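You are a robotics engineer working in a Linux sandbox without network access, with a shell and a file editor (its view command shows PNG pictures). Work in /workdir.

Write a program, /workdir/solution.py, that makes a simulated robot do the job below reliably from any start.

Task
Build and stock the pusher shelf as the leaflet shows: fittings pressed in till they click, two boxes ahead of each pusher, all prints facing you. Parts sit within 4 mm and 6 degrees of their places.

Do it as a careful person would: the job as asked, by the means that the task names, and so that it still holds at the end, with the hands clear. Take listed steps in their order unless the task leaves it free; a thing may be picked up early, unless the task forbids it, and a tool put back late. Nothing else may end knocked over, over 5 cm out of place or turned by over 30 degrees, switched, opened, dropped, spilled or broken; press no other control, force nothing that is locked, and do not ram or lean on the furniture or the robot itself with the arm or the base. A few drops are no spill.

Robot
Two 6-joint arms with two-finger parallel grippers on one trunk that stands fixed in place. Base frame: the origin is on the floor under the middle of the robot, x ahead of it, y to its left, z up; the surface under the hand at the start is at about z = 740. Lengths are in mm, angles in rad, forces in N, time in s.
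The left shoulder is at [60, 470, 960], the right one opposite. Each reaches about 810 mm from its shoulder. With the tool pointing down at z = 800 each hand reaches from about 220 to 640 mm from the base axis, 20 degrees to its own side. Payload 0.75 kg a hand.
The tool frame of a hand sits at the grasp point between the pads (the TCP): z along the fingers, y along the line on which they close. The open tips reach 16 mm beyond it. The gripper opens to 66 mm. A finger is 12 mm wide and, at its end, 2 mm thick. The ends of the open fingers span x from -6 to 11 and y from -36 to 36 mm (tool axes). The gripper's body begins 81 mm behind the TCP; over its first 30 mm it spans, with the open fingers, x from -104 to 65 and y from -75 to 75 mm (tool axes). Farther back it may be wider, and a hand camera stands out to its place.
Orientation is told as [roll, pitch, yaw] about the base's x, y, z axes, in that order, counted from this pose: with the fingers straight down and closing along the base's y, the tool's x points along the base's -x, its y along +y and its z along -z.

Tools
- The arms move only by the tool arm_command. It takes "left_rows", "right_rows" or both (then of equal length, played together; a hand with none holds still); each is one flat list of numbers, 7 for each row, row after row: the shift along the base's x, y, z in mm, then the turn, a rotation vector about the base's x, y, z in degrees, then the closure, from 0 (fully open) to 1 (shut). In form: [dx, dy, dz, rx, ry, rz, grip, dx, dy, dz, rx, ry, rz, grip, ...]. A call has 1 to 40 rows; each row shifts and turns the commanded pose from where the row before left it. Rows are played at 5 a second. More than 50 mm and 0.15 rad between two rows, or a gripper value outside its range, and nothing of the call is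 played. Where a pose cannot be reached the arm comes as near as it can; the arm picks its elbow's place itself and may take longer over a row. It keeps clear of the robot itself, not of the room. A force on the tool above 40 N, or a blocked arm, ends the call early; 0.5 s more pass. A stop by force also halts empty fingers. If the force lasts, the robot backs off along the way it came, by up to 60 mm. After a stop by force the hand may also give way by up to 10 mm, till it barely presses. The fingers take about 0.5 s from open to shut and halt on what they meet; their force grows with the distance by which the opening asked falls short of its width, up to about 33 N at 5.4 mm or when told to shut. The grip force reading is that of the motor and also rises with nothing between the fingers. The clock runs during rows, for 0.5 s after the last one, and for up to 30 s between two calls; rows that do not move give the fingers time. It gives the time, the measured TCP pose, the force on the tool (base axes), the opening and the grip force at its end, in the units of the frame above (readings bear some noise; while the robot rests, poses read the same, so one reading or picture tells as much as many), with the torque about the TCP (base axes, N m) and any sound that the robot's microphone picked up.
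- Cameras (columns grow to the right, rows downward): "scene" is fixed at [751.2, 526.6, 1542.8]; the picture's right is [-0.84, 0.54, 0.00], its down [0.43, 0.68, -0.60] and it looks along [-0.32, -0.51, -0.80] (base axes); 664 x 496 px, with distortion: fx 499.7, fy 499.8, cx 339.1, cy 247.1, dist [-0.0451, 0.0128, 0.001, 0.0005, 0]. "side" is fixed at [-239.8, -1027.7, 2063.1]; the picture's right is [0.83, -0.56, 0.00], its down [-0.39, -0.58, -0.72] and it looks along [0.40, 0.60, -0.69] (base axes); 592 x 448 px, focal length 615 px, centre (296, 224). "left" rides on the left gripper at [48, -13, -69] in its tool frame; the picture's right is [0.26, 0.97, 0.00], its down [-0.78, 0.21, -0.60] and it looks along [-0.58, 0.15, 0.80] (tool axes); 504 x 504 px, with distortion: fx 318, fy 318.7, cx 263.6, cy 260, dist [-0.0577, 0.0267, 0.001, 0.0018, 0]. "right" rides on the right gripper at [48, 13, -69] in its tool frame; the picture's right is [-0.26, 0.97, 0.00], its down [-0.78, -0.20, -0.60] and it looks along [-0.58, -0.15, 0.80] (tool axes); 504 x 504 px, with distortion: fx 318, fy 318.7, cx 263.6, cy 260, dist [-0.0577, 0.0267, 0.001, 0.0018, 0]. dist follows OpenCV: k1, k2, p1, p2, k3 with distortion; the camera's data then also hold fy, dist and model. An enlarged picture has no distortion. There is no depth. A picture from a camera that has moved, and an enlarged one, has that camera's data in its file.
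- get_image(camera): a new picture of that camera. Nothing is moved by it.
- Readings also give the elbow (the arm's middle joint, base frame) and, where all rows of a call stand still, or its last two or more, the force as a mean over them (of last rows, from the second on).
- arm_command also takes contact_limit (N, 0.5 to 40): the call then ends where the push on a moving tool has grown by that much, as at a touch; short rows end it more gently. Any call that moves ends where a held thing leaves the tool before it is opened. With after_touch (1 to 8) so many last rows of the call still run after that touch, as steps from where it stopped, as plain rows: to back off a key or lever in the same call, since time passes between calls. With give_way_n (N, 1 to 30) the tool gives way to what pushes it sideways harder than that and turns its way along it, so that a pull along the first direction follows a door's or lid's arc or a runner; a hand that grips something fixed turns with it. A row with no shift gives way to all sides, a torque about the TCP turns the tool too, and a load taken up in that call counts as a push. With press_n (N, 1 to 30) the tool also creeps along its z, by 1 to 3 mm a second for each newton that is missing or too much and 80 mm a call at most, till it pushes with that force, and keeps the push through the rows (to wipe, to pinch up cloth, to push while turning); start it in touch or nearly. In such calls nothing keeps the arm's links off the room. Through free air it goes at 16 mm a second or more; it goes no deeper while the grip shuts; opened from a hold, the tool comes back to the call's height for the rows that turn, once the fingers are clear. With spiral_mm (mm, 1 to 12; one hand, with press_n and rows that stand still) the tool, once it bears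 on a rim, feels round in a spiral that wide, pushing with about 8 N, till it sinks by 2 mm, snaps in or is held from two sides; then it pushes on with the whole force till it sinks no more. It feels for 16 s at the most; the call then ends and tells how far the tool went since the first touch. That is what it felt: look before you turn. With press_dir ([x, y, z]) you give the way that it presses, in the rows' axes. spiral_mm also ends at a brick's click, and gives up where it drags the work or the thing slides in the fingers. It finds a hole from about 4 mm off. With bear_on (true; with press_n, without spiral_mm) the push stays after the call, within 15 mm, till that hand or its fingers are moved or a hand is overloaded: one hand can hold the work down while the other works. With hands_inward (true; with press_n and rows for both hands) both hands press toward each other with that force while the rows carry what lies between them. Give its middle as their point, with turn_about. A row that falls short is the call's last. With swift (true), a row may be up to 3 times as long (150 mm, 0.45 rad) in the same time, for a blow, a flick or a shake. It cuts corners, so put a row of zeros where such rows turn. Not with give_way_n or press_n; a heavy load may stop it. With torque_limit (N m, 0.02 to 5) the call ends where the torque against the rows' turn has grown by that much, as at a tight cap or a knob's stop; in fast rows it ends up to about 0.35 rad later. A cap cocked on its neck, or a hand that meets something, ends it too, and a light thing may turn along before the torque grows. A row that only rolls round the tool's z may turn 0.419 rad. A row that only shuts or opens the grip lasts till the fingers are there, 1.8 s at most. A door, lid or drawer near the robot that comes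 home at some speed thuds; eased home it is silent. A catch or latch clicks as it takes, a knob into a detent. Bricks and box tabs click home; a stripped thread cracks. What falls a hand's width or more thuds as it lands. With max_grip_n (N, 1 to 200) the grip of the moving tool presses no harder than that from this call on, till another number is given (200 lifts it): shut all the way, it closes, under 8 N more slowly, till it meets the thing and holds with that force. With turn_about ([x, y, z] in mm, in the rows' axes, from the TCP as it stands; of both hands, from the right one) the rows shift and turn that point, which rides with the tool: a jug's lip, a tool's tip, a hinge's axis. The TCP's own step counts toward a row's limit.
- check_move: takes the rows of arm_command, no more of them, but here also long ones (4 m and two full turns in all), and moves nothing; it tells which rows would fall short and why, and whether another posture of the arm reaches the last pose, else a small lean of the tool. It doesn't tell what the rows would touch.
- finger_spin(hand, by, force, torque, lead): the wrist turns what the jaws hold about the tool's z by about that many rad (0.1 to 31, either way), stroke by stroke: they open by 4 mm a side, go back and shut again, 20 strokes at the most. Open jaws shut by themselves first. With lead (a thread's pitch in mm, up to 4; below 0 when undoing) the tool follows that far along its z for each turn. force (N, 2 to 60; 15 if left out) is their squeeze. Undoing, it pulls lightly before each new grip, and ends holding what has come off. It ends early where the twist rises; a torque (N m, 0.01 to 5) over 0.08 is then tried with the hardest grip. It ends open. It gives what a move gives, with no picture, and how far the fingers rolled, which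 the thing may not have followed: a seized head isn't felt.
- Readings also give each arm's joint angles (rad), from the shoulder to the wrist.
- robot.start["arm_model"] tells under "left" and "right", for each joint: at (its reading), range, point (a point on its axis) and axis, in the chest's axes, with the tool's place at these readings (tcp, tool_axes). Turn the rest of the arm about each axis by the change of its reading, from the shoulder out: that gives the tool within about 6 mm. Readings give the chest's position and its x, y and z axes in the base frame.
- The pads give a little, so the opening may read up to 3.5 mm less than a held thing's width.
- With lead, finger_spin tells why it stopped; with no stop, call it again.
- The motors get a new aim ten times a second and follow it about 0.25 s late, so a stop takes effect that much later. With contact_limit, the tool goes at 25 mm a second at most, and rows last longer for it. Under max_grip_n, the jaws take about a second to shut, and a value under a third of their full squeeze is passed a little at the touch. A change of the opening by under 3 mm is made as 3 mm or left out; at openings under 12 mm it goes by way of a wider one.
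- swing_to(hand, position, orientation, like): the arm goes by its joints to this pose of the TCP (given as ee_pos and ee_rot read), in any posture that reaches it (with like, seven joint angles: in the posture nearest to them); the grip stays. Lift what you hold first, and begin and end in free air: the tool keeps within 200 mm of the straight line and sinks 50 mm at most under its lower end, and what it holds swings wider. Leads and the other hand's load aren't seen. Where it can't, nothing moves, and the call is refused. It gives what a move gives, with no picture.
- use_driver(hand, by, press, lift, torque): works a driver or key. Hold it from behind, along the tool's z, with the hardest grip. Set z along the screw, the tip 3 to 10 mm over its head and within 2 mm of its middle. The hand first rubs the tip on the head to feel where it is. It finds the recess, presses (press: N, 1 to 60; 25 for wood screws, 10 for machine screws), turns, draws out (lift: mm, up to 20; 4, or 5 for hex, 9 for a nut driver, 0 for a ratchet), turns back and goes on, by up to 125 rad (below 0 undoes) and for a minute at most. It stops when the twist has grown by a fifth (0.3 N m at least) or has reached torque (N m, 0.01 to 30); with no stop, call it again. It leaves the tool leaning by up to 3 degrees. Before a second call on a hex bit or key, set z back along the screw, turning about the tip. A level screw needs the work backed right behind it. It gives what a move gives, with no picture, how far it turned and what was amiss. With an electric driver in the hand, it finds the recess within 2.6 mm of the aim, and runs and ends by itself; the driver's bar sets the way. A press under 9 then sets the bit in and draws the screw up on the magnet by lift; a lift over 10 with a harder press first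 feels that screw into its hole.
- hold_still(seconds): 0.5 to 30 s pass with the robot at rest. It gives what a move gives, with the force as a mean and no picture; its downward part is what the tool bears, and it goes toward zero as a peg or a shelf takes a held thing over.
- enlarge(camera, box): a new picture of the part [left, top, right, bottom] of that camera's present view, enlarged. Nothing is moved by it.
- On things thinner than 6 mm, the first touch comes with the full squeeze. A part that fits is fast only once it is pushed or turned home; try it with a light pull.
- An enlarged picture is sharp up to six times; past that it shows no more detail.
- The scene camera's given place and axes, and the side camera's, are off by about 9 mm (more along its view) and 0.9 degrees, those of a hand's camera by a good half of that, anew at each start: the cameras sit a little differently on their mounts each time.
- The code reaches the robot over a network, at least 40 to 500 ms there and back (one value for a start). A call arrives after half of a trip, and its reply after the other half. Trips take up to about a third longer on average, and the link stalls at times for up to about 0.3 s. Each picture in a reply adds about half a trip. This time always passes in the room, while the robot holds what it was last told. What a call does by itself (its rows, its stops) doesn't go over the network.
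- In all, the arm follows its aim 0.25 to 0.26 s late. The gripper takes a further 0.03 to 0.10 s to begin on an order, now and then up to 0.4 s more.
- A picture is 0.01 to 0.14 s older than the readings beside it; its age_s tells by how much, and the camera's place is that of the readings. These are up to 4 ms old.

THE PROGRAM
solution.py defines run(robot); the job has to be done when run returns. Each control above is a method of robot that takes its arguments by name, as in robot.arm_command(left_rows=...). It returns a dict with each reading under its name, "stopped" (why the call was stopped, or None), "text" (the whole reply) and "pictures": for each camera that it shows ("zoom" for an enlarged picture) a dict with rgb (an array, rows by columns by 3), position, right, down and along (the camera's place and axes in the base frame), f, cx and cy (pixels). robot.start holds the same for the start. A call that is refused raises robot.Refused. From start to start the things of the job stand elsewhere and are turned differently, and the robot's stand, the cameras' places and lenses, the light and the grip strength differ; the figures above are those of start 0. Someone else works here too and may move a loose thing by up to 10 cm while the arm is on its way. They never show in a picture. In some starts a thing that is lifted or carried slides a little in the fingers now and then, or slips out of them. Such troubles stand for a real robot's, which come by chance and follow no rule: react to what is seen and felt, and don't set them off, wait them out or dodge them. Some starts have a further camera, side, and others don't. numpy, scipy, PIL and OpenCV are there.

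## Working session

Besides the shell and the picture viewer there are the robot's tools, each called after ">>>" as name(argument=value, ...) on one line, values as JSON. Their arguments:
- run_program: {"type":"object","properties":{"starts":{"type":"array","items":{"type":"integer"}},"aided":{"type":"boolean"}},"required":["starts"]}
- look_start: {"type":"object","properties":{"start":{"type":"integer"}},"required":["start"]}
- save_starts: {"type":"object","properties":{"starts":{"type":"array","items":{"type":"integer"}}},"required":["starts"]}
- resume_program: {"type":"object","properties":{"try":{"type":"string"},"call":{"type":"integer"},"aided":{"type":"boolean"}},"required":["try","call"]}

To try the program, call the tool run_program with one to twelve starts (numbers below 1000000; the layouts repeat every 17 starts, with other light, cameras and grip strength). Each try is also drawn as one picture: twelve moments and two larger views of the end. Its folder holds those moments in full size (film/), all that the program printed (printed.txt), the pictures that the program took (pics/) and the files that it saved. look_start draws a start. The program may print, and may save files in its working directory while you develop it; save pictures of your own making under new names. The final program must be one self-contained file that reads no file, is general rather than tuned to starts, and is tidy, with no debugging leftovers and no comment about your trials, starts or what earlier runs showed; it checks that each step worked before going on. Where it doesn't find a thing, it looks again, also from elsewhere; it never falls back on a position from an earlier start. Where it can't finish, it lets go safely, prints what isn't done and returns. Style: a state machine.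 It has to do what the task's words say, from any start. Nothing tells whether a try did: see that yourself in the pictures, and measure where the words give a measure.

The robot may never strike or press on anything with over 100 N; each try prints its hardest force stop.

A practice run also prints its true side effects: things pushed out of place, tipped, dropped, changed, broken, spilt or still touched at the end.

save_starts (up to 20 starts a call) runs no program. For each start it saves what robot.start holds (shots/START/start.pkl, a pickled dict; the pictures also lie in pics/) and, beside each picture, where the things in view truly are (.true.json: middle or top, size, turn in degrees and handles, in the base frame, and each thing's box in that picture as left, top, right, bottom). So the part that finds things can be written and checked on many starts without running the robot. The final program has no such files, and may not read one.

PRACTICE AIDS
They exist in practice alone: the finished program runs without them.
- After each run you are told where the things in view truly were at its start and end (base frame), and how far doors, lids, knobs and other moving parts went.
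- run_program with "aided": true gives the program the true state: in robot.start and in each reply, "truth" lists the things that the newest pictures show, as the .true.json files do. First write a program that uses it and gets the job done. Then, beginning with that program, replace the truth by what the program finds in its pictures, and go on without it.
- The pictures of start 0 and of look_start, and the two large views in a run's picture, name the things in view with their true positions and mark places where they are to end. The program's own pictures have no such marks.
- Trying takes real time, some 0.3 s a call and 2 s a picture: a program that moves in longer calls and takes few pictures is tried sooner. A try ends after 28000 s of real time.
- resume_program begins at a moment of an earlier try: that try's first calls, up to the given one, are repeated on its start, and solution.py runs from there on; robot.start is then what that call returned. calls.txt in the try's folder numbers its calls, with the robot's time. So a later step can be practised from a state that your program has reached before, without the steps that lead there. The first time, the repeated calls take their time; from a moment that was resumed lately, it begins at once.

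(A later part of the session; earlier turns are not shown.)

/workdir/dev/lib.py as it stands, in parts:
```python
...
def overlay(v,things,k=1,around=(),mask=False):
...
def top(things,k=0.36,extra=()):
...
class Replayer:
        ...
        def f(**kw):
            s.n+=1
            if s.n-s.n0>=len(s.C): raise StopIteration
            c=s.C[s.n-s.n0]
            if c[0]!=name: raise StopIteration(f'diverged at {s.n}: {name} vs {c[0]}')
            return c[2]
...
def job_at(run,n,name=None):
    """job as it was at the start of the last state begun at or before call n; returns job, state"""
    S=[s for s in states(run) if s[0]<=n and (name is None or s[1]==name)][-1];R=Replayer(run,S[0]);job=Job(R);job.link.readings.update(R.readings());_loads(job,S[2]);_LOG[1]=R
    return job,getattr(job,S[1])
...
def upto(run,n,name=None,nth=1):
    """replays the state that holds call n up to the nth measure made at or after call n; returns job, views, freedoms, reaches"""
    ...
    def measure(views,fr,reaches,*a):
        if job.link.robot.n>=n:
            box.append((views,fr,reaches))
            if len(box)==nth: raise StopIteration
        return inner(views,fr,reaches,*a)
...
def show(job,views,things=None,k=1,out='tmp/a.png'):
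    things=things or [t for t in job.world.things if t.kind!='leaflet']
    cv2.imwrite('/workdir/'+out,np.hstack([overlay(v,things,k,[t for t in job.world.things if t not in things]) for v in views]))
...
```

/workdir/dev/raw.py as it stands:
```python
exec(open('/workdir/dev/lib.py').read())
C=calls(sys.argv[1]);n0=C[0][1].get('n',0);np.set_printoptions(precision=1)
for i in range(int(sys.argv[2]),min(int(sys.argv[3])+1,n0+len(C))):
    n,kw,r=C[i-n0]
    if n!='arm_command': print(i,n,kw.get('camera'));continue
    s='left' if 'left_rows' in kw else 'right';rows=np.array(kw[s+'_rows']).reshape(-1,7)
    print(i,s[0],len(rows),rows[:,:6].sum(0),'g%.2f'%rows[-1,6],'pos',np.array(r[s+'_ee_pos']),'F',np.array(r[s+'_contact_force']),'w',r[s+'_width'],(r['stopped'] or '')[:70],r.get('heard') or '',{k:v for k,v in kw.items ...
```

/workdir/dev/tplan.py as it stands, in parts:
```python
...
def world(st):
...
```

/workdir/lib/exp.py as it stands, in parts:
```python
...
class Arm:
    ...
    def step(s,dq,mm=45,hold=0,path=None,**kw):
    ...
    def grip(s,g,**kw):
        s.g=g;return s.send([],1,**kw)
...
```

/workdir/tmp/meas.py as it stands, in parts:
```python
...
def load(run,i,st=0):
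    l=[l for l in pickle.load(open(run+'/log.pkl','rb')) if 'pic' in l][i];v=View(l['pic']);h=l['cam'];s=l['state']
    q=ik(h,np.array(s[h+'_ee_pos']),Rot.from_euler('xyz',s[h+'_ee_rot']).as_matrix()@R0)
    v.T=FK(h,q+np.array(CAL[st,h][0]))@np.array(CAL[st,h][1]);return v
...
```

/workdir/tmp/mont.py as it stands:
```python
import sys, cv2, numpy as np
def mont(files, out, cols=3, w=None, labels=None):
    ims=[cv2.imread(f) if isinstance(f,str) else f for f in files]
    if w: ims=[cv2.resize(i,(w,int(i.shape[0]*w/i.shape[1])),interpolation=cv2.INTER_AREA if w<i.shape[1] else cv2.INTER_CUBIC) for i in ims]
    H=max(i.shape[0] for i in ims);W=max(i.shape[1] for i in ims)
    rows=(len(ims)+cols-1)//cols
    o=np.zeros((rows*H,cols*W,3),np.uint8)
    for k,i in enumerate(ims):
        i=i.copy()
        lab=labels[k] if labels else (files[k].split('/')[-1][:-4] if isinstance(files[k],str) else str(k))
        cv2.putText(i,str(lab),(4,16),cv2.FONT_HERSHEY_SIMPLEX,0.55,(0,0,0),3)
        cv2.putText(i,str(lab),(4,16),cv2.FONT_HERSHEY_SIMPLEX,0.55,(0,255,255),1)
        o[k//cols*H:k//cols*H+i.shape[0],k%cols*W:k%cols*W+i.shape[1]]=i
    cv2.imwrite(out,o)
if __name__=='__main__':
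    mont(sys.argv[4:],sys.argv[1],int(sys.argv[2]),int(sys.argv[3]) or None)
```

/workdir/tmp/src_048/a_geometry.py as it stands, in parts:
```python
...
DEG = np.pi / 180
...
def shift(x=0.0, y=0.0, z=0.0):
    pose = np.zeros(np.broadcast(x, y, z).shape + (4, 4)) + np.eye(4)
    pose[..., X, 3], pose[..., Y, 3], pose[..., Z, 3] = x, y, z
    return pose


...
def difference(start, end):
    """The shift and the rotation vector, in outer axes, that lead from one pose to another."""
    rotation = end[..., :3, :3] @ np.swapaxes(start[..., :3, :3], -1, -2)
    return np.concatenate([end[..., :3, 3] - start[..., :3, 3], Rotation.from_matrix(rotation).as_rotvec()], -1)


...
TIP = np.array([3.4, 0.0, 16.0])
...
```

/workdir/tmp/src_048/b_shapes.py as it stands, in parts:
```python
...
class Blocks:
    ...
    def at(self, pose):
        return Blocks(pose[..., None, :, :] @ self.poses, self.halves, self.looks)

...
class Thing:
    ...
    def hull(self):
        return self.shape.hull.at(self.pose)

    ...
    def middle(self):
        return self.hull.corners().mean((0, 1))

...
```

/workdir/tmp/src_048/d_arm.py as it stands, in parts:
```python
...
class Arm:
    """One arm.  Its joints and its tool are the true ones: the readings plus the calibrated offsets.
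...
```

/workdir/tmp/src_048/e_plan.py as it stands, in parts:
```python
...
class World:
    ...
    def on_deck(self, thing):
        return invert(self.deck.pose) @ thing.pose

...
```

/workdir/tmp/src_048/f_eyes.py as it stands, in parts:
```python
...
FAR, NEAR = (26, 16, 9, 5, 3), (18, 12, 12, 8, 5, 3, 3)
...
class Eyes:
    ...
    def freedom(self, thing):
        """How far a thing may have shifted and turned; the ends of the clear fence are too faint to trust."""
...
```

View /workdir/tmp/a.png

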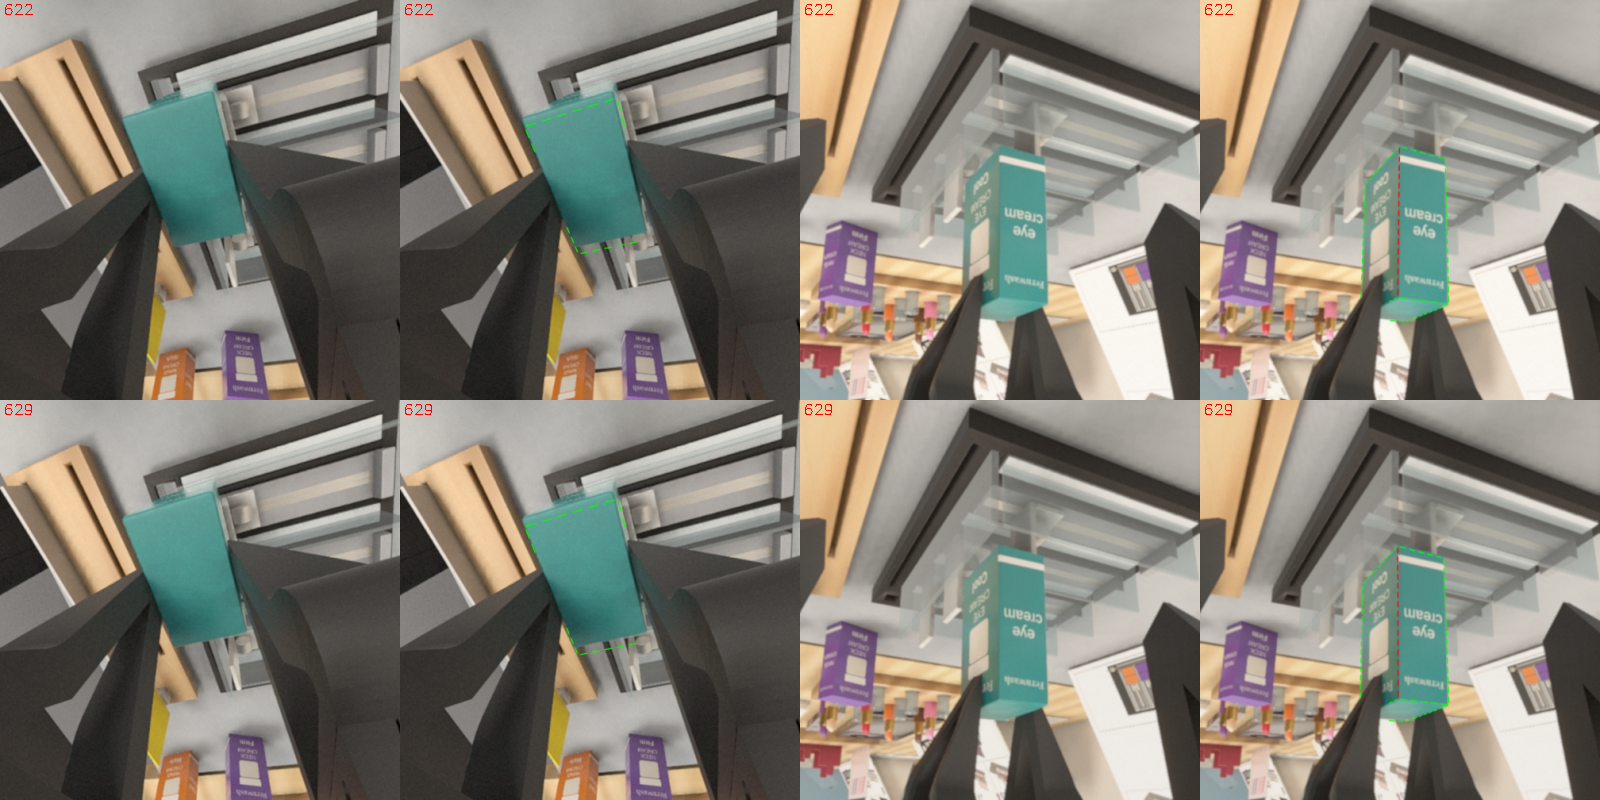

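```bash
cd /workdir; export OMP_NUM_THREADS=1 OPENBLAS_NUM_THREADS=1; sed -n 84,172p src/c_vision.py; python3 dev/brief.py 048_start51 595 640 2 | cut -c1-220
```

```text
        best = np.arange(len(start))[:, None], np.argsort(-peaks, 1)[:, :4]
        between_pixels = 0.5 * (before - after) / np.minimum(before - 2 * here + after, -1e-9)
        return normal, offsets[4:-4][best[1]] + between_pixels[best].clip(-0.5, 0.5), peaks[best]


Match = namedtuple("Match", "support extent")


def best_change(values, slopes, offsets, belief, blur, weights, reach, starts):
    """The change of the values that lays most pieces on edges, sought from several random starts.

    Each piece moves along its normal by its slopes; the edges near it lie at the offsets.
    """
    unity = np.eye(len(values))
    scatter = np.linalg.inv(unity + slopes.T @ slopes * (2 * len(values) / len(slopes) / reach ** 2))
    changes = np.random.default_rng(0).multivariate_normal(0 * values, scatter, starts) * (np.arange(starts) > 1)[:, None]
    for widths in np.geomspace(reach / np.resize([2, 7, 4], starts), reach / 7, 7):
        errors, sigma = offsets - (changes @ slopes.T)[..., None], np.maximum(widths[:, None], blur)
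        shares = belief * np.exp(-0.5 * (errors / sigma[..., None]) ** 2)
        totals = shares.sum(-1) + 0.1
        merits = np.log(totals) @ weights - ((values + changes) ** 2).sum(1)
        pull = 0.5 * weights / totals / sigma ** 2
        information = (slopes.T * (pull * (totals - 0.1))[:, None]) @ slopes + unity
        changes += np.linalg.solve(information, ((pull * (shares * errors).sum(-1)) @ slopes - values - changes)[..., None])[..., 0]
    return changes[merits.argmax()]


def fit(views, things, place, spread, reaches, around=(), faint=0.015, initial=0.0, thorough=False):
    """Fits the outlines of things to the edges in the views.

    place(values) sets the poses of things and views; spread tells how far from zero each value may be.
    A thorough fit tries many starts, and asks of an edge that it be about as strong as expected.
    The match gives, for each view and thing, the share of the outline that lies on edges, and its extent.
    """
    spread = np.array(spread, float)
    values = initial / spread
    for reach in reaches:
        place(values * spread)
        scene = join([thing.parts for thing in (*things, *around)]) + TABLE_TOP
        pairs = [(i, j, *thing.outline(view, scene + view.others)) for i, view in enumerate(views)
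                 for j, thing in enumerate(things)]
        pairs = [pair for pair in pairs if len(pair[2])]
        support, extent = np.zeros((2, len(views), len(things)))
        if not pairs:
            return Match(support, extent)

        middles = [(start + end) / 2 for _, _, start, end, _ in pairs]

        def seen_at(trial):
            place(trial * spread)
            cameras = [invert(view.pose) for view in views]
            return [apply(cameras[i] @ things[j].pose, points) for (i, j, *_), points in zip(pairs, middles)]

        nudged = [seen_at(values + 1e-3 * nudge) for nudge in np.eye(len(values))]
        found = []
        for k, ((i, j, start, end, step), points) in enumerate(zip(pairs, seen_at(values))):
            normal, offsets, strengths = views[i].edges_near(*views[i].project(apply(things[j].pose, [start, end])), step, reach)
            moved = views[i].pixels(np.array([trial[k] for trial in nudged])) - views[i].pixels(points)
            blur = np.hypot(0.6, 0.3 * views[i].focal[0] / points[:, Z])
            found.append(((moved * normal).sum(-1).T / 1e-3, offsets, strengths, blur, norm(step), np.full(len(step), i * len(things) + j)))
        slopes, offsets, strengths, blur, contrast, owner = map(np.concatenate, zip(*found))
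        weights = np.minimum(0.25 + contrast, 1)
        belief, strict = (strengths ** 2 / (strengths ** 2 + least ** 2) for least in (faint, np.maximum(faint, 0.12 * contrast[:, None])))
        change = best_change(values, slopes, offsets, strict if thorough else belief, blur, weights, reach, 48 if thorough else 1)
        values += change
    place(values * spread)
    errors = offsets - (slopes @ change)[:, None]
    on_edge = (belief * np.exp(-0.5 * (errors / (1.5 * blur[:, None])) ** 2)).max(1)
    np.add.at(support.ravel(), owner, weights * on_edge)
    np.add.at(extent.ravel(), owner, weights)
    return Match(support, extent)


def share(match, index=0):
    """How much of a thing's outline lies on edges; a short outline counts for less."""
    return match.support[:, index].sum() / (match.extent[:, index].sum() + 3)


def hues(image):
    """For each name of a colour, where the picture has it."""
    brightness = image.max(-1)
    greys = (image.min(-1) > 0.8 * brightness) & (brightness > 70) & (brightness < 250)
    grey = np.median(image[greys], 0) if greys.sum() > 500 else np.full(3, 180.0)
    hue, saturation, value = cv2.split(cv2.cvtColor((image / grey).astype(np.float32), cv2.COLOR_RGB2HSV))
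    lit, warm = value > 0.3, (hue > 5) & (hue < 50)
    return {"dark": (value < 0.5) & (saturation < 0.3), "pale": (value > 0.5) & (saturation < 0.22),
            "wood": lit & warm & (hue > 22) & (saturation > 0.2) & (saturation < 0.62),
            "yellow": lit & (hue > 42) & (hue < 70) & (saturation > 0.5),
            "orange": lit & warm & (hue < 34) & (saturation > 0.52),

[595 t=1044] reach teal first teal box score 32 [(right, 28, 8)]
   try 65 [-2.3 1.9 0] try 36 [-0.1 2.1 0] try 37 [2.4 1.6 0] 598 measure te62 de53 pu38 st76 di79 d=[-0.1 -1.1 0 0 0 0] drift [-1 1 1 -2 2 -2] 0.2s
   601 measure te61 de56 pu55 st72 d=[0.9 0.3 0 0 0 -0.9] drift [0 3 2 1 -1 -1] 0.1s h2[0.4 0.1 -1.3] h1[0.5 -0.6 0.6]
 605:pick 606 take width 26.3 tip [443.1 -248.4 804.9]
 607:insert
   try 46 [-1.7 -0.6 0] try 35 [-1.7 0.3 0] try 24 [0 0 0] try 35 [2.1 -15.2 0] try 46 [-2.7 13.1 0] try 36 [-6.3 23 0] try 26 [0 0 0] try 46 [10.8 0 0] try 46 [-14.4 -1.2 0] try 68 [1.2 -3.8 -2] try 50 
 612:stock h0[-1 -0.8 0.2]
   615 measure de54 te64 st49 fe51 st85 fl54 di61 di65 di59 tr60 tr52 tr57 di56 d=[0.1 -0.6 0 0 0 -0.1] drift [-1 1 2 -1 1 -4] [-3 1 3 3 5 3] hand [-1 0.2 0.9 0.3 -0.4 -0.7] 0.9s S[-0.9 -30.6 45.4 -0.5 -0.1 -0.2] h4[0.1 
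   622 measure de48 te55 st53 fe61 fl58 di50 di68 di60 tr57 tr43 tr49 di49 d=[-0.8 -0.7 0 0 0 -0.3] drift [0 3 1 -4 0 3] [-1 3 2 1 4 3] hand [-3.2 0.5 0 -0.2 -0.6 -1.1] 1.2s S[3 6.4 44.5 0.8 -0.7 0.4] h1[0.3 -0.1 -2.1]
   625 measure de48 te58 st59 fe60 fl55 di50 di65 di61 tr57 tr44 tr48 di50 d=[-0.7 -0.5 0 0 0 0] drift [1 3 1 -4 2 3] [0 3 2 2 3 2] hand [-3.5 0.6 -0.1 -0.2 -0.5 -1] 1.2s S[0 5.1 47.8 -0.1 0.1 -0.2] h0[0.5 0.4 1.2]
   629 measure de47 te54 st57 fe59 fl62 di50 di66 di61 tr58 tr43 tr51 di50 d=[0.2 0.1 0 0 0 0] drift [0 3 2 -3 1 4] [0 2 1 1 5 3] hand [-3.5 0.5 -0.4 -0.2 -1 -0.8] 1.2s S[0.9 4.4 44.9 -0.2 -0.3 -0.2] h2[-0.9 -0.4 -1.3]
   635 measure de47 te57 st58 fe60 fl48 di53 di66 di60 tr56 tr45 tr49 di51 d=[0.4 0.1 0 0 0 0.1] drift [0 3 2 -5 1 2] [0 3 2 2 3 2] hand [-3.4 0.6 -0.1 -0.1 -0.4 -1] 1.2s S[-0.8 6.3 46.8 0.3 0.4 0.1] !!stock the first te
 637:recover
 638:insert
```

```bash
cd /workdir; export OMP_NUM_THREADS=1 OPENBLAS_NUM_THREADS=1; cat > tmp/q51.py <<'E'
exec(open('/workdir/dev/lib.py').read())
np.set_printoptions(precision=2)
job,views,fr,reaches=upto('048_start51',622,'stock')
arm=job.builder;th=arm.load.thing
def hand(): return difference(np.eye(4), shift(*-TIP) @ arm.load.pose @ arm.load.grip.pose @ shift(*TIP))*[1,1,1,57,57,57]
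print('grip',arm.load.grip.pose,hand(), job.eyes.freedom(th))
for a in job.arms.values():
    nom=Arm(job.link,a.side).mount
    print(a.side,difference(shift(*-TIP)@nom,shift(*-TIP)@a.mount)*[1,1,1,57,57,57],a.usual_offsets/DEG)
r=job.eyes.measure(views[:1],{th:job.eyes.freedom(th)},NEAR);print(r[th],hand())
ims=[overlay(views[0],[th],1.5,[t for t in job.world.things if t is not th])]
r=job.eyes.measure(views[:1],{th:job.eyes.freedom(th)*3},FAR);print(r[th],hand())
ims+=[overlay(views[0],[th],1.5,[t for t in job.world.things if t is not th])]
cv2.imwrite('tmp/a.png',np.hstack(ims))
E
python3 tmp/q51.py
```

```text
grip [[-0.99  0.   -0.13  5.46]
 [ 0.    1.    0.    0.  ]
 [ 0.13  0.   -0.99 81.05]
 [ 0.    0.    0.    1.  ]] [-1.04  0.22  0.93  0.27 -0.38 -0.68] [2.47 0.4  2.49 0.03 0.08 0.01]
left [-0.4   2.63  2.5   0.06 -0.04  0.02] [ 0.15  0.11 -0.79 -0.67 -0.25 -0.32]
right [-5.21  3.07 -0.25 -0.43  0.55  0.14] [-0.78 -0.12 -0.31  0.88  0.05 -3.29]
0.6428981780593634 [-0.32  0.09  0.68  0.65  2.45  0.24]
0.6575790482527681 [0.09 0.19 0.16 1.04 3.51 0.65]
```

View /workdir/tmp/a.png

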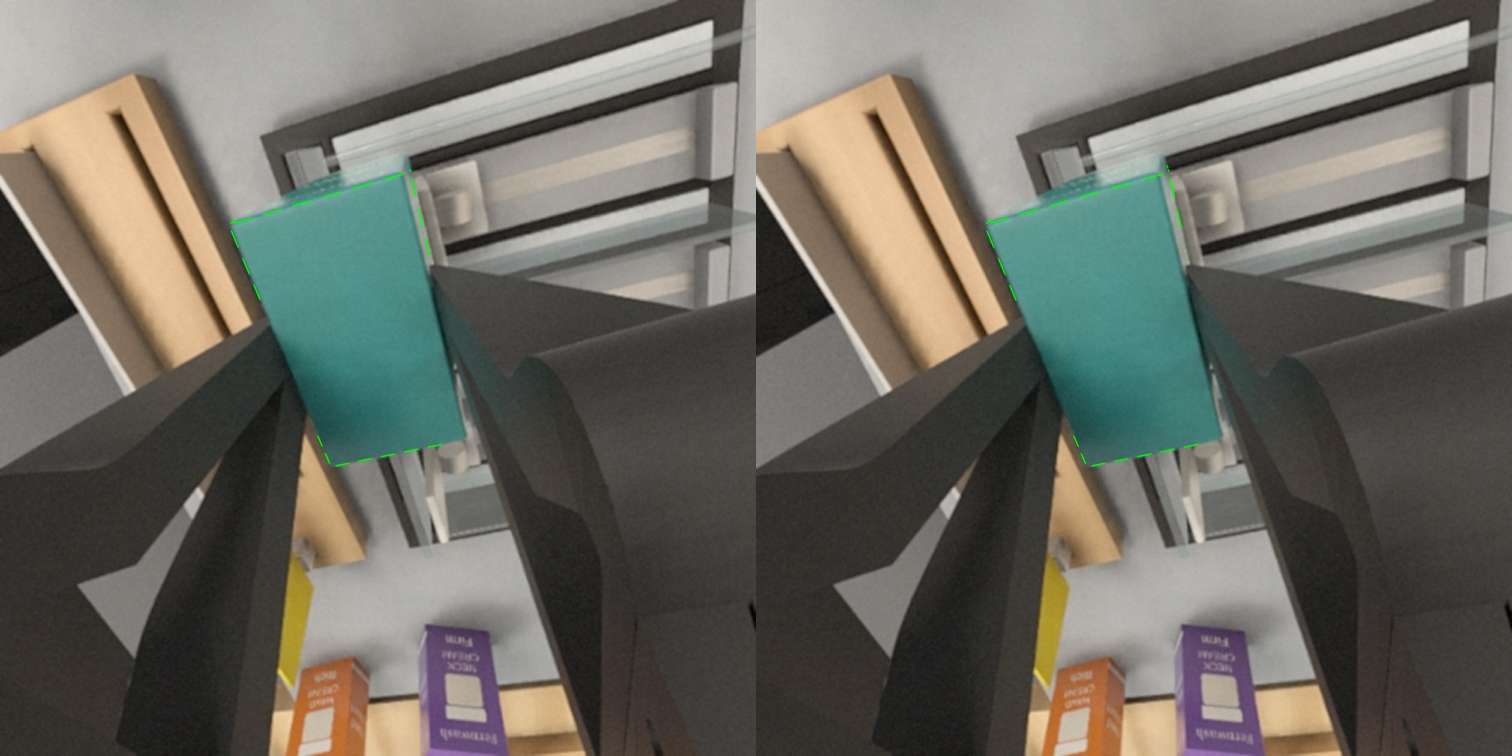

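```bash
cd /workdir; export OMP_NUM_THREADS=1 OPENBLAS_NUM_THREADS=1; cat > tmp/q51.py <<'E'
exec(open('/workdir/dev/lib.py').read())
np.set_printoptions(precision=2)
job,views,fr,reaches=upto('048_start51',622,'stock')
arm=job.builder;th=arm.load.thing
r=job.eyes.measure(views,fr,NEAR)
show(job,views,k=1.6)
E
python3 tmp/q51.py
```

```text
(no output)
```

View /workdir/tmp/a.png

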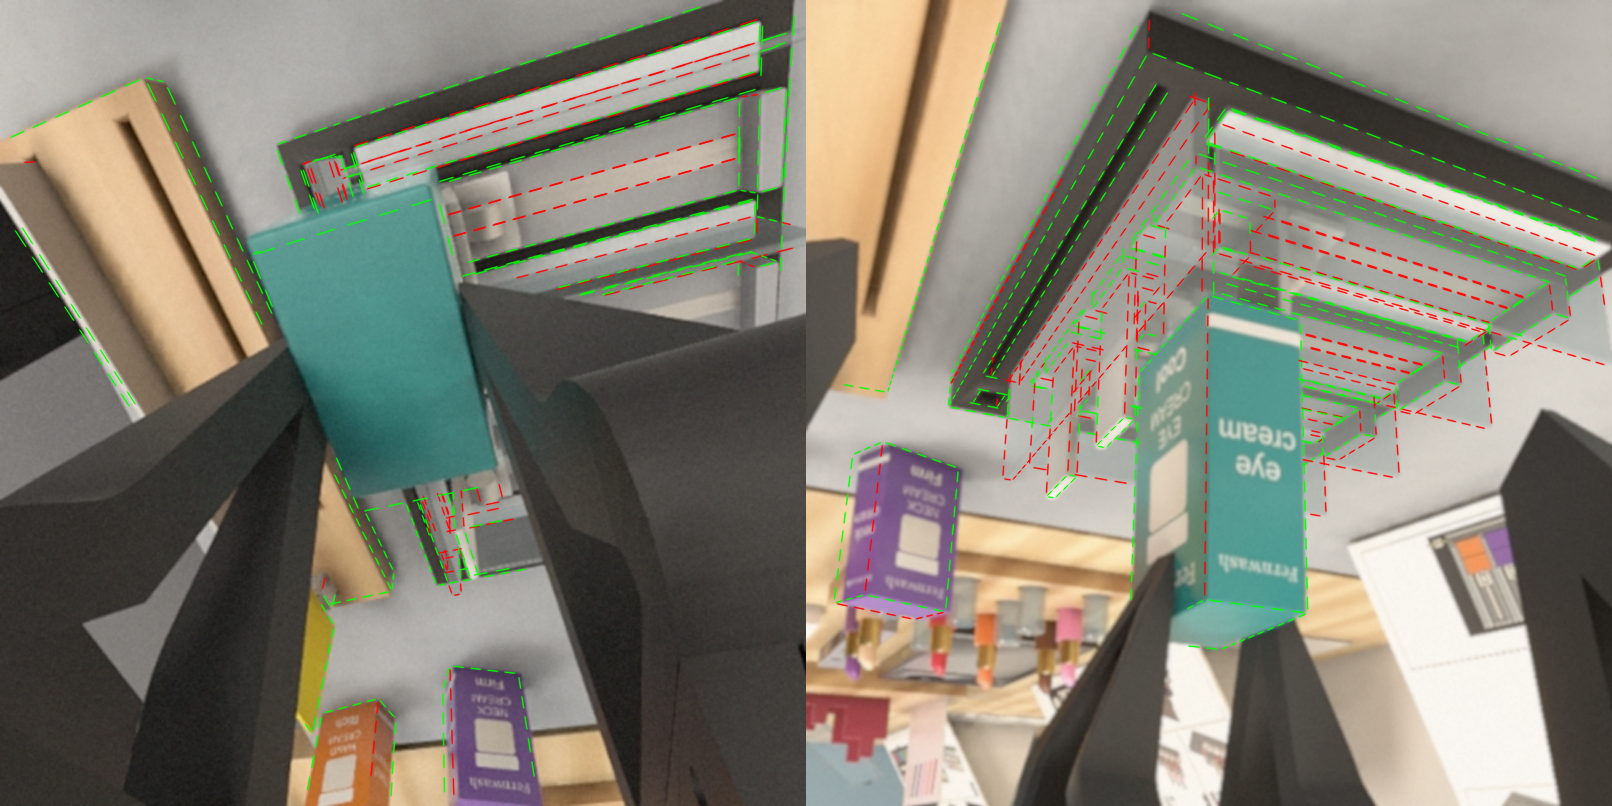

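```bash
cd /workdir; export OMP_NUM_THREADS=1 OPENBLAS_NUM_THREADS=1; cat > tmp/q51.py <<'E'
exec(open('/workdir/dev/lib.py').read())
np.set_printoptions(precision=2)
_fit=fit;M=[]
def fit(*a,**k):
    m=_fit(*a,**k);M.append((a[1],m));return m
for n in (615,622,625,629,635):
  job,views,fr,reaches=upto('048_start51',n,'stock')
  arm=job.builder;th=arm.load.thing
  def hand(): return difference(np.eye(4), shift(*-TIP) @ arm.load.pose @ arm.load.grip.pose @ shift(*TIP))*[1,1,1,57,57,57]
  def rep(s):
    T,m=M[-1];k=T.index(th);print(n,s,'box',(m.support/np.maximum(m.extent,1e-9))[:,k],m.extent[:,k],'deck',(m.support/np.maximum(m.extent,1e-9))[:,0],'tot',m.support.sum(1),'hand',hand(),'on deck',difference(job.plan.step.seat,job.world.on_deck(th))*[1,1,1,57,57,57])
  r=job.eyes.measure(views,fr,NEAR);rep('both')
  r=job.eyes.measure(views[:1],fr,NEAR);rep('own ')
  p=arm.load.pose;job.world.likely_pose=lambda t,f=job.world.likely_pose: p if t is th else f(t)
  r=job.eyes.measure(views,fr,(5,3,3));rep('both from own')
E
python3 tmp/q51.py
```

```text
615 both box [0.78 0.63] [18.77 66.06] deck [0.82 0.47] tot [239.25 440.29] hand [-1.04  0.22  0.93  0.27 -0.38 -0.68] on deck [ -0.89 -30.61  45.35  -0.53  -0.15  -0.17]
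615 own  box [0.89] [19.55] deck [0.83] tot [249.42] hand [-0.95  0.07  1.41 -0.06  1.05 -0.07] on deck [ -2.69 -30.59  44.74  -0.18   1.26  -0.82]
615 both from own box [0.86 0.36] [19.46 69.05] deck [0.84 0.26] tot [243.73 242.85] hand [-0.47  0.22  0.79 -0.24  2.17  0.13] on deck [ -4.24 -30.19  46.02  -0.06   2.56  -1.02]
622 both box [0.23 0.66] [17.08 65.34] deck [0.62 0.44] tot [271.12 438.23] hand [-3.21  0.52 -0.01 -0.2  -0.61 -1.13] on deck [ 2.96  6.42 44.47  0.84 -0.73  0.36]
622 own  box [0.68] [20.14] deck [0.65] tot [280.91] hand [-1.04 -0.3   1.65 -1.35  0.88 -0.78] on deck [-1.05  6.87 43.93  1.66  0.93 -0.13]
622 both from own box [0.54 0.31] [23.94 64.41] deck [0.64 0.21] tot [276.83 177.96] hand [-2.65 -1.18  3.14 -1.04 -4.19 -0.66] on deck [ 6.24  5.04 42.05  1.71 -4.15 -0.14]
625 both box [0.28 0.69] [17.55 65.06] deck [0.62 0.44] tot [260.67 434.95] hand [-3.54  0.58 -0.1  -0.17 -0.5  -1.03] on deck [ 0.04  5.11 47.84 -0.11  0.08 -0.15]
625 own  box [0.79] [19.1] deck [0.65] tot [277.51] hand [-0.46  0.11  0.55  0.81  1.86  0.36] on deck [-5.7   3.25 48.59 -1.47  2.65 -1.38]
625 both from own box [0.67 0.28] [22.76 64.42] deck [0.65 0.22] tot [276.44 166.41] hand [-2.5  -0.98  3.09 -0.21 -2.4  -0.58] on deck [ 0.84  2.57 44.9   0.27 -1.75 -0.49]
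629 both box [0.28 0.64] [17.59 64.97] deck [0.61 0.44] tot [262.55 430.68] hand [-3.45  0.51 -0.38 -0.17 -1.01 -0.83] on deck [ 0.91  4.41 44.94 -0.18 -0.3  -0.22]
629 own  box [0.68] [21.33] deck [0.65] tot [273.51] hand [-1.35 -0.32  2.2  -1.44 -0.09 -0.62] on deck [-2.49  4.9  43.61  0.81  0.79 -0.58]
629 both from own box [0.65 0.4 ] [20.41 65.41] deck [0.64 0.13] tot [275.66 141.47] hand [-1.35 -0.32  2.2  -1.44 -0.09 -0.62] on deck [-2.49  4.9  43.61  0.81  0.79 -0.58]
635 both box [0.28 0.68] [17.48 65.18] deck [0.62 0.43] tot [258.22 428.81] hand [-3.42  0.58 -0.13 -0.07 -0.39 -1.02] on deck [-0.84  6.26 46.81  0.25  0.37  0.11]
635 own  box [0.77] [20.8] deck [0.65] tot [274.95] hand [-1.39 -0.34  2.18 -1.35  0.06 -0.62] on deck [-3.57  6.66 45.75  1.2   1.01 -0.44]
635 both from own box [0.68 0.24] [21.1  68.85] deck [0.64 0.14] tot [276.3  138.62] hand [-1.39 -0.34  2.18 -1.35  0.06 -0.62] on deck [-3.57  6.66 45.75  1.2   1.01 -0.44]
```

```bash
cd /workdir; export OMP_NUM_THREADS=1 OPENBLAS_NUM_THREADS=1; cat dev/mksights.py tmp/chain.py; ls tmp/sights_*; (python3 dev/mksights.py 048_start51 048_start52 048_start54 048_start55 048_start56 048_start58 048_start59 048_start62 048_start63 048_start65 > tmp/mk.log 2>&1 &) ; for s in 52 54 56; do echo == $s; python3 dev/brief.py 048_start$s; done
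```

```text
exec(open('/workdir/dev/lib.py').read())
# collects every confirm() of the runs (replayed with the run's own code) into tmp/sights_RUN.pkl
for run in sys.argv[1:]:
    out=[];SS=states(run);R0=Replayer(run)
    for k,s in enumerate(SS):
        if s[1] not in('insert','fit_in','stock','reach','hand_over','set_down'): continue
        R=R0;R.n=s[0];job=Job(R);job.link.readings.update(R.readings());_loads(job,s[2]);_LOG[1]=R
        inner=job.eyes.confirm
        def confirm(views,*things,**kw):
            V=[dict(v.__dict__,image=cv2.imencode('.png',v.image.astype(np.uint8))[1],others=(v.others.poses,v.others.halves,v.others.looks)) for v in views]
            del job.eyes.confirm
            out.append(dict(run=run,n=R.n,state=s[1],job=_dumps(job),rd={k:v for k,v in job.link.readings.items() if k!='pictures'},views=V,things=[job.world.things.index(t) for t in things],kw=kw,kind=things[-1].kind))
            job.eyes.confirm=confirm
            inner(views,*things,**kw)
        job.eyes.confirm=confirm
        try: getattr(job,s[1])()
        except (Trouble,StopIteration) as e: pass
    pickle.dump(out,open(f'/workdir/tmp/sights_{run}.pkl','wb'));print(run,len(out))
exec(open('/workdir/dev/lib.py').read())
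kind=sys.argv[1];S=[d for d in all_sights(*sys.argv[2:]) if d['kind']==kind and d['state'] in('insert','fit_in')]
last=None;P=[]
for d in S:
    job,V,things=load_sight(d);th=things[-1];arm=job.builder
    if not arm.load: continue
    key=(d['run'],arm.load.grip.pose.tobytes())
    if key!=last: pose=squared(arm.load.pose,arm.load.grip);print(d['run'])
    last=key;old=difference(job.plan.legs[-1].target,job.world.on_deck(th))
    job.world.set_local_poses({th:pose})
    try:
        if d['state']=='insert': job.eyes.confirm(V,job.world.deck,*[th]*(kind!='fence'),afresh=True)
        else: job.eyes.confirm(V,*things)
    except Trouble as e: print(e)
    pose=arm.load.pose;sh=job.eyes.measure(V,{th:FIXED+1e-3,job.world.deck:FIXED},(3,));job.world.set_local_poses({th:pose})
    np.set_printoptions(precision=1)
    print('  ',d['n'],d['state'],difference(job.plan.legs[-1].target,job.world.on_deck(th))*[1,1,1,57,57,57],'hand',difference(np.eye(4),shift(*-TIP)@pose@arm.load.grip.pose@shift(*TIP))*[1,1,1,57,57,57],'%.2f'%sh[th])
tmp/sights_045_start1.pkl
tmp/sights_045_start13.pkl
tmp/sights_045_start2.pkl
tmp/sights_045_start3.pkl
tmp/sights_045_start4.pkl
tmp/sights_045_start6.pkl
tmp/sights_045_start9.pkl
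tmp/sights_046_start17.pkl
tmp/sights_046_start19.pkl
tmp/sights_046_start26.pkl
tmp/sights_046_start27.pkl
tmp/sights_046_start31.pkl
tmp/sights_046_start32.pkl
== 52
 0:calibrate 14:survey
[64 t=111] reach track None score 19 [(right, 30, 23)] 74:pick 76:set_down
[84 t=172] reach orange None score 31 [(right, 48, 0)] 90:pick 92:set_down
[100 t=206] reach track None score 20 [(right, 30, 8)] 111:pick 113:set_down
[120 t=240] reach teal None score 35 [(right, 28, 0)] 131:pick 133:set_down
[140 t=276] reach track None score 29 [(right, 30, 0)] 146:pick 148:set_down
[155 t=308] reach deck None score 9 [(left, 41, 15)] 163:slide_deck
[182 t=348] reach deck None score 13 [(right, 41, 23)] 191:slide_deck
[210 t=390] reach track right track score 33 [(right, 30, 0)] !!reach the track is not where it was 215:recover 218:search
[226 t=415] reach track right track score 33 [(right, 30, 0)] 232:pick 234:insert 239:fit_in 251:press_home SNAP
[261 t=472] reach track middle track score 28 [(right, 30, 0)] 269:pick 271:insert 276:fit_in 288:press_home SNAP
[298 t=538] reach track left track score 16 [(right, 3.5, 8)] 306:pick 308:insert 313:fit_in 326:press_home SNAP
[337 t=607] reach divider divider 1 score 15 [(left, 44, 90), (right, 2.4, 23)] 347:pick 349:hand_over !!hand_over the divider has left the left hand 351:recover 354:search
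[393 t=712] reach divider None score 21 [(left, 2.4, 0)] 404:pick 406:set_down
[413 t=763] reach divider divider 4 score 34 [(right, 2.4, 0)] 422:pick 424:insert 429:fit_in SNAP
[441 t=813] reach divider divider 1 score 15 [(left, 44, 90), (right, 2.4, 23)] 448:pick 450:hand_over 465:insert 472:fit_in SNAP
[487 t=908] reach divider None score 20 [(left, 0, 112)] 496:drag 500:search
[540 t=1012] reach divider divider 2 score 18 [(left, 44, 90), (right, 2.4, 15)] 547:pick 549:hand_over 562:insert 568:fit_in SNAP !!choose no divider is known 603:recover 604:search !!choose no divider is known 636:recover 636:search !!choose no divider is known 666:recover 666:search !!choose no divider is known 696:recover 696:search !!choose no divider is known 726:recover 726:search !!choose no divider is known 756:recover 756:search !!choose no divider is known 786:recover 786:search !!choose no divider is known 816:recover 816:search !!choose no divider is known 846:recover 846:search !!choose no divider is known 876:recover 876:park 876:report
END 876 1811.4 cpu 350 MB 525
== 54
 0:calibrate 14:survey
[64 t=113] reach track None score 33 [(right, 30, 0)] 70:pick 72:set_down
[79 t=171] reach deck None score 7 [(left, 41, 30)] 87:slide_deck
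[102 t=203] reach deck None score 8 [(left, 41, 30)] 109:slide_deck
[120 t=227] reach deck None score 6 [(left, 41, 38)] 130:slide_deck
[141 t=255] reach deck None score 7 [(left, 41, 38)] 149:slide_deck
[160 t=281] reach deck None score 7 [(left, 41, 30)] 167:slide_deck
[178 t=306] reach deck None score 7 [(left, 41, 38)] 187:slide_deck
[200 t=336] reach deck None score 7 [(left, 41, 23)] 208:slide_deck
[221 t=364] reach deck None score 8 [(left, 41, 15)] 232:slide_deck !!slide_deck the deck does not come to its place 232:recover 235:search
[243 t=406] reach deck None score 6 [(right, 36.5, 23)] 250:slide_deck
[275 t=450] reach track right track score 33 [(right, 30, 0)] 283:pick !!pick the track has left the right hand 285:recover 287:search
[295 t=486] reach track right track score 33 [(right, 30, 0)] 302:pick 304:insert 308:fit_in 324:press_home SNAP
[334 t=552] reach track middle track score 28 [(right, 30, 0)] 342:pick 344:insert 349:fit_in 363:press_home SNAP
[375 t=621] reach track left track score 3 [(right, 3.5, 90), (left, 30, 45), (right, 30, 15)] 385:pick 387:hand_over 401:hand_over 416:insert 422:fit_in 435:press_home SNAP
[446 t=758] reach divider None score 20 [(left, 2.4, 0)] 455:pick 457:set_down
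[464 t=786] reach divider divider 4 score 30 [(right, 2.4, 8)] 475:pick 477:insert 483:fit_in SNAP
[511 t=886] reach divider divider 1 score 14 [(left, 44, 90), (right, 2.4, 30)] 523:pick 525:hand_over 541:insert 547:fit_in SNAP
[558 t=982] reach divider divider 2 score 18 [(left, 44, 90), (right, 2.4, 15)] 565:pick 567:hand_over 581:insert 587:fit_in SNAP
[600 t=1065] reach divider divider 3 score 20 [(left, 44, 90), (right, 2.4, 0)] 607:pick 609:hand_over 623:insert 630:fit_in 650:press_home SNAP
[660 t=1182] reach fence fence score 30 [(right, 4, 15)] 670:pick 672:insert 676:fit_in !!fit_in the fence does not go in 704:recover 705:insert 710:fit_in !!fit_in the fence does not go in 734:recover 735:review 747:fit_in SNAP
[771 t=1407] reach teal None score 26 [(left, 28, 0)] 778:pick 780:set_down
[787 t=1432] reach teal first teal box score 29 [(right, 28, 8)] 797:pick 799:insert 804:stock 819:check 822:read_box
[827 t=1504] reach teal None score 27 [(right, 48, 0)] 833:pick 835:set_down
[842 t=1532] reach teal second teal box score 31 [(right, 28, 8)] 849:pick 851:insert 857:stock 881:press_home 889:check
[892 t=1615] reach purple first purple box score 35 [(right, 28, 0)] 902:pick 904:insert !!insert the purple has left the right hand 905:recover 907:search
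[915 t=1656] reach purple first purple box score 35 [(right, 28, 0)] 922:pick 924:insert 928:stock 943:check 946:read_box
[950 t=1729] reach purple None score 30 [(left, 28, 0)] 958:pick 960:set_down
[968 t=1761] reach purple second purple box score 34 [(right, 28, 0)] 979:pick 981:insert 986:stock 1004:press_home 1011:check
[1014 t=1848] reach orange first orange box score 35 [(right, 28, 0)] 1022:pick 1024:insert 1028:stock 1044:check
[1047 t=1905] reach orange None score 31 [(left, 28, 0)] 1055:pick 1057:set_down
[1064 t=1931] reach orange second orange box score 35 [(right, 28, 0)] 1075:pick 1077:insert 1082:stock 1097:press_home 1104:check
[1107 t=2004] reach strip price strip score 30 [(right, 3, 8)] 1116:pick 1118:insert 1122:fit_in 1140:check !!choose there is no way to go on with the price strip 1143:recover 1145:search !!choose there is no way to go on with the price strip 1176:recover 1176:search !!choose there is no way to go on with the price strip 1206:recover 1206:search !!choose there is no way to go on with the price strip 1236:recover 1236:search !!choose there is no way to go on with the price strip 1266:recover 1266:search
[1296 t=2369] reach strip price strip score 30 [(right, 3, 8)] 1305:pick !!pick the right hand has missed the strip 1306:recover 1308:park 1309:report
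END 1309 2401.7 cpu 287 MB 630
== 56
 0:calibrate 14:survey
[64 t=132] reach track None score 17 [(right, 30, 30)] 73:pick 75:set_down
[82 t=194] reach track None score 28 [(right, 30, 8)] 90:pick 92:set_down
[100 t=237] reach teal None score 35 [(right, 28, 0)] 109:pick 111:set_down
[120 t=274] reach deck None score 3 [(left, 8.2, 38)] 129:slide_deck !!choose there is no way to go on with the left track 150:recover 152:search !!choose there is no way to go on with the left track 184:recover 184:search !!choose there is no way to go on with the left track 214:recover 214:search !!choose there is no way to go on with the left track 244:recover 244:search
[274 t=649] reach orange None score 35 [(right, 28, 0)] 282:pick 284:set_down
[291 t=700] reach track None score 32 [(right, 30, 0)] 298:pick 300:set_down THUD
[308 t=735] reach deck None score 10 [(right, 36.5, 8)] 316:slide_deck
[333 t=773] reach track right track score 32 [(right, 30, 0)] 342:pick 344:insert 348:fit_in 359:press_home SNAP
[368 t=846] reach track middle track score 28 [(right, 30, 8)] 378:pick 380:insert 385:fit_in 398:press_home SNAP
[408 t=934] reach track left track score 24 [(right, 30, 15)] 416:pick 418:insert 422:fit_in 436:press_home SNAP
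[449 t=1012] reach divider divider 1 score 16 [(left, 44, 90), (right, 2.4, 23)] 460:pick 462:hand_over 476:insert 483:fit_in SNAP
[498 t=1125] reach divider divider 2 score 19 [(left, 44, 90), (right, 2.4, 23)] 506:pick 508:hand_over 522:insert 528:fit_in SNAP
[547 t=1234] reach divider divider 3 score 15 [(left, 44, 90), (right, 2.4, 15)] 556:pick !!pick the left hand has missed the divider 557:recover 560:search
[599 t=1354] reach divider divider 3 score 14 [(left, 44, 90), (right, 2.4, 8)] 609:pick 611:hand_over 624:insert 629:fit_in SNAP
[645 t=1470] reach divider divider 4 score 18 [(left, 44, 90), (right, 2.4, 8)] 652:pick 654:hand_over 667:insert 672:fit_in SNAP
[689 t=1557] reach fence fence score 15 [(right, 4, 23)] 700:pick 702:insert 706:fit_in 725:press_home SNAP
[734 t=1650] reach teal None score 26 [(left, 28, 0)] 741:pick 743:set_down
[751 t=1683] reach teal first teal box score 30 [(right, 28, 8)] 759:pick 761:insert 766:stock 784:check !!choose no teal is known 787:recover 788:search !!choose no teal is known 819:recover 819:search !!choose no teal is known 849:recover 849:search !!choose no teal is known 879:recover 879:search !!choose no teal is known 909:recover 909:search !!choose no teal is known 939:recover 939:search !!choose no teal is known 969:recover 969:park 969:report
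END 969 2190.0 cpu 326 MB 473
```

```bash
cd /workdir; export OMP_NUM_THREADS=1 OPENBLAS_NUM_THREADS=1; python3 dev/raw.py 048_start56 291 308; python3 - <<'E'
exec(open('/workdir/dev/lib.py').read())
ims=[]
for n in (64,120,150,274,291,300,308):
    job,st=job_at('048_start56',n);w=job.world
    ex=[job.plan.thing.shape.hull.at(job.plan.legs[0].target)] if job.plan and job.plan.thing.kind!='deck' and not job.plan.step else []
    im=top(w.things,extra=ex);cv2.putText(im,str(n),(3,14),0,.5,(0,0,255),1);ims.append(im)
    print(n,st.__name__,w.bounds.ravel(),[t.middle[:2].round() for t in w.things if t.kind=='teal'])
ims.append(ims[0]*0)
cv2.imwrite('tmp/a.png',np.vstack([np.hstack(ims[:4]),np.hstack(ims[4:])]))
E
```

```text
291 get_image right
292 r 1 [0. 0. 0. 0. 0. 0.] g0.30 pos [ 419.1 -127.8  893. ] F [ 1.2  0.6 -2. ] w 46.3   
293 r 34 [ 153.3 -131.5  -75.9    3.2   -3.9  241.9] g0.30 pos [ 570.  -255.6  827.7] F [-8.7 -3.   0.4] w 46.3   
294 get_image right
295 r 5 [ -4.6  -0.2 -51.1   0.3   0.1  -0.3] g0.30 pos [ 568.3 -255.4  781. ] F [ 0.3 -0.2  1.8] w 46.3   
296 get_image right
297 r 4 [  3.    5.2 -16.4  -0.1  -1.   -0.1] g0.30 pos [ 568.8 -256.1  762.4] F [-6.2 -3.3  0.9] w 46.3   
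298 r 2 [-0.4  1.3 -1.1  0.5  0.2  0.6] g0.30 pos [ 568.2 -255.3  760.5] F [-7.3 -3.   1.7] w 46.3   
299 r 1 [0. 0. 0. 0. 0. 0.] g1.00 pos [ 568.3 -254.3  760.7] F [-7.8 -3.9  1.8] w 28.8   
300 r 6 [ 2.4  1.2 59.8  0.5 -1.1  0.1] g1.00 pos [ 567.1 -254.4  802.2] F [ 0.4  0.6 -3.3] w 28.8   
301 r 15 [-204.1  -39.2  -23.7   -1.     1.5   27.6] g1.00 pos [ 372.  -288.7  803.4] F [1.3 1.5 3.2] w 28.8   
302 r 4 [ -0.4  -1.8 -26.4  -0.5   0.   -0.5] g1.00 pos [ 372.2 -288.7  779.8] F [-0.2  0.4  5. ] w 28.8  thud 
303 r 2 [ 0.5 -3.7 -3.  -0.2  0.3 -0.7] g1.00 pos [ 371.3 -289.9  775.6] F [-0.4  0.1  3.9] w 28.8   
304 r 4 [ -0.7  -0.2 -15.5   0.2   0.2   0.2] g1.00 pos [ 370.5 -290.1  760.9] F [-1.3  1.1  4.3] w 28.8   
305 r 2 [ 4.5  4.9  7.5  0.7 -1.2 -0.1] g1.00 pos [ 370.1 -290.1  760.8] F [ 0.   0.2 -0.8] w 28.8   
306 r 1 [0. 0. 0. 0. 0. 0.] g0.38 pos [ 370.1 -290.1  760.9] F [ 1.1  1.  -1.4] w 40.9   
307 r 7 [ 1.2  1.9 81.5  0.7 -0.7 -0.2] g0.38 pos [ 368.2 -290.4  837. ] F [-0.7  0.1 -2.4] w 40.9   
308 get_image right
64 reach [ 300.5 -315.8  800.5  492. ] [array([446., -92.]), array([412., 323.])]
120 reach [ 300.5 -315.8  800.5  492. ] [array([ 332., -267.]), array([412., 323.])]
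150 recover [ 300.5 -315.8  800.5  492. ] [array([ 332., -267.]), array([412., 323.])]
274 reach [ 300.5 -315.8  800.5  492. ] [array([410., 324.])]
291 reach [ 300.5 -315.8  800.5  492. ] [array([410., 324.])]
300 set_down [ 300.5 -315.8  800.5  492. ] [array([410., 324.])]
308 reach [ 300.5 -315.8  800.5  492. ] [array([410., 324.])]
```

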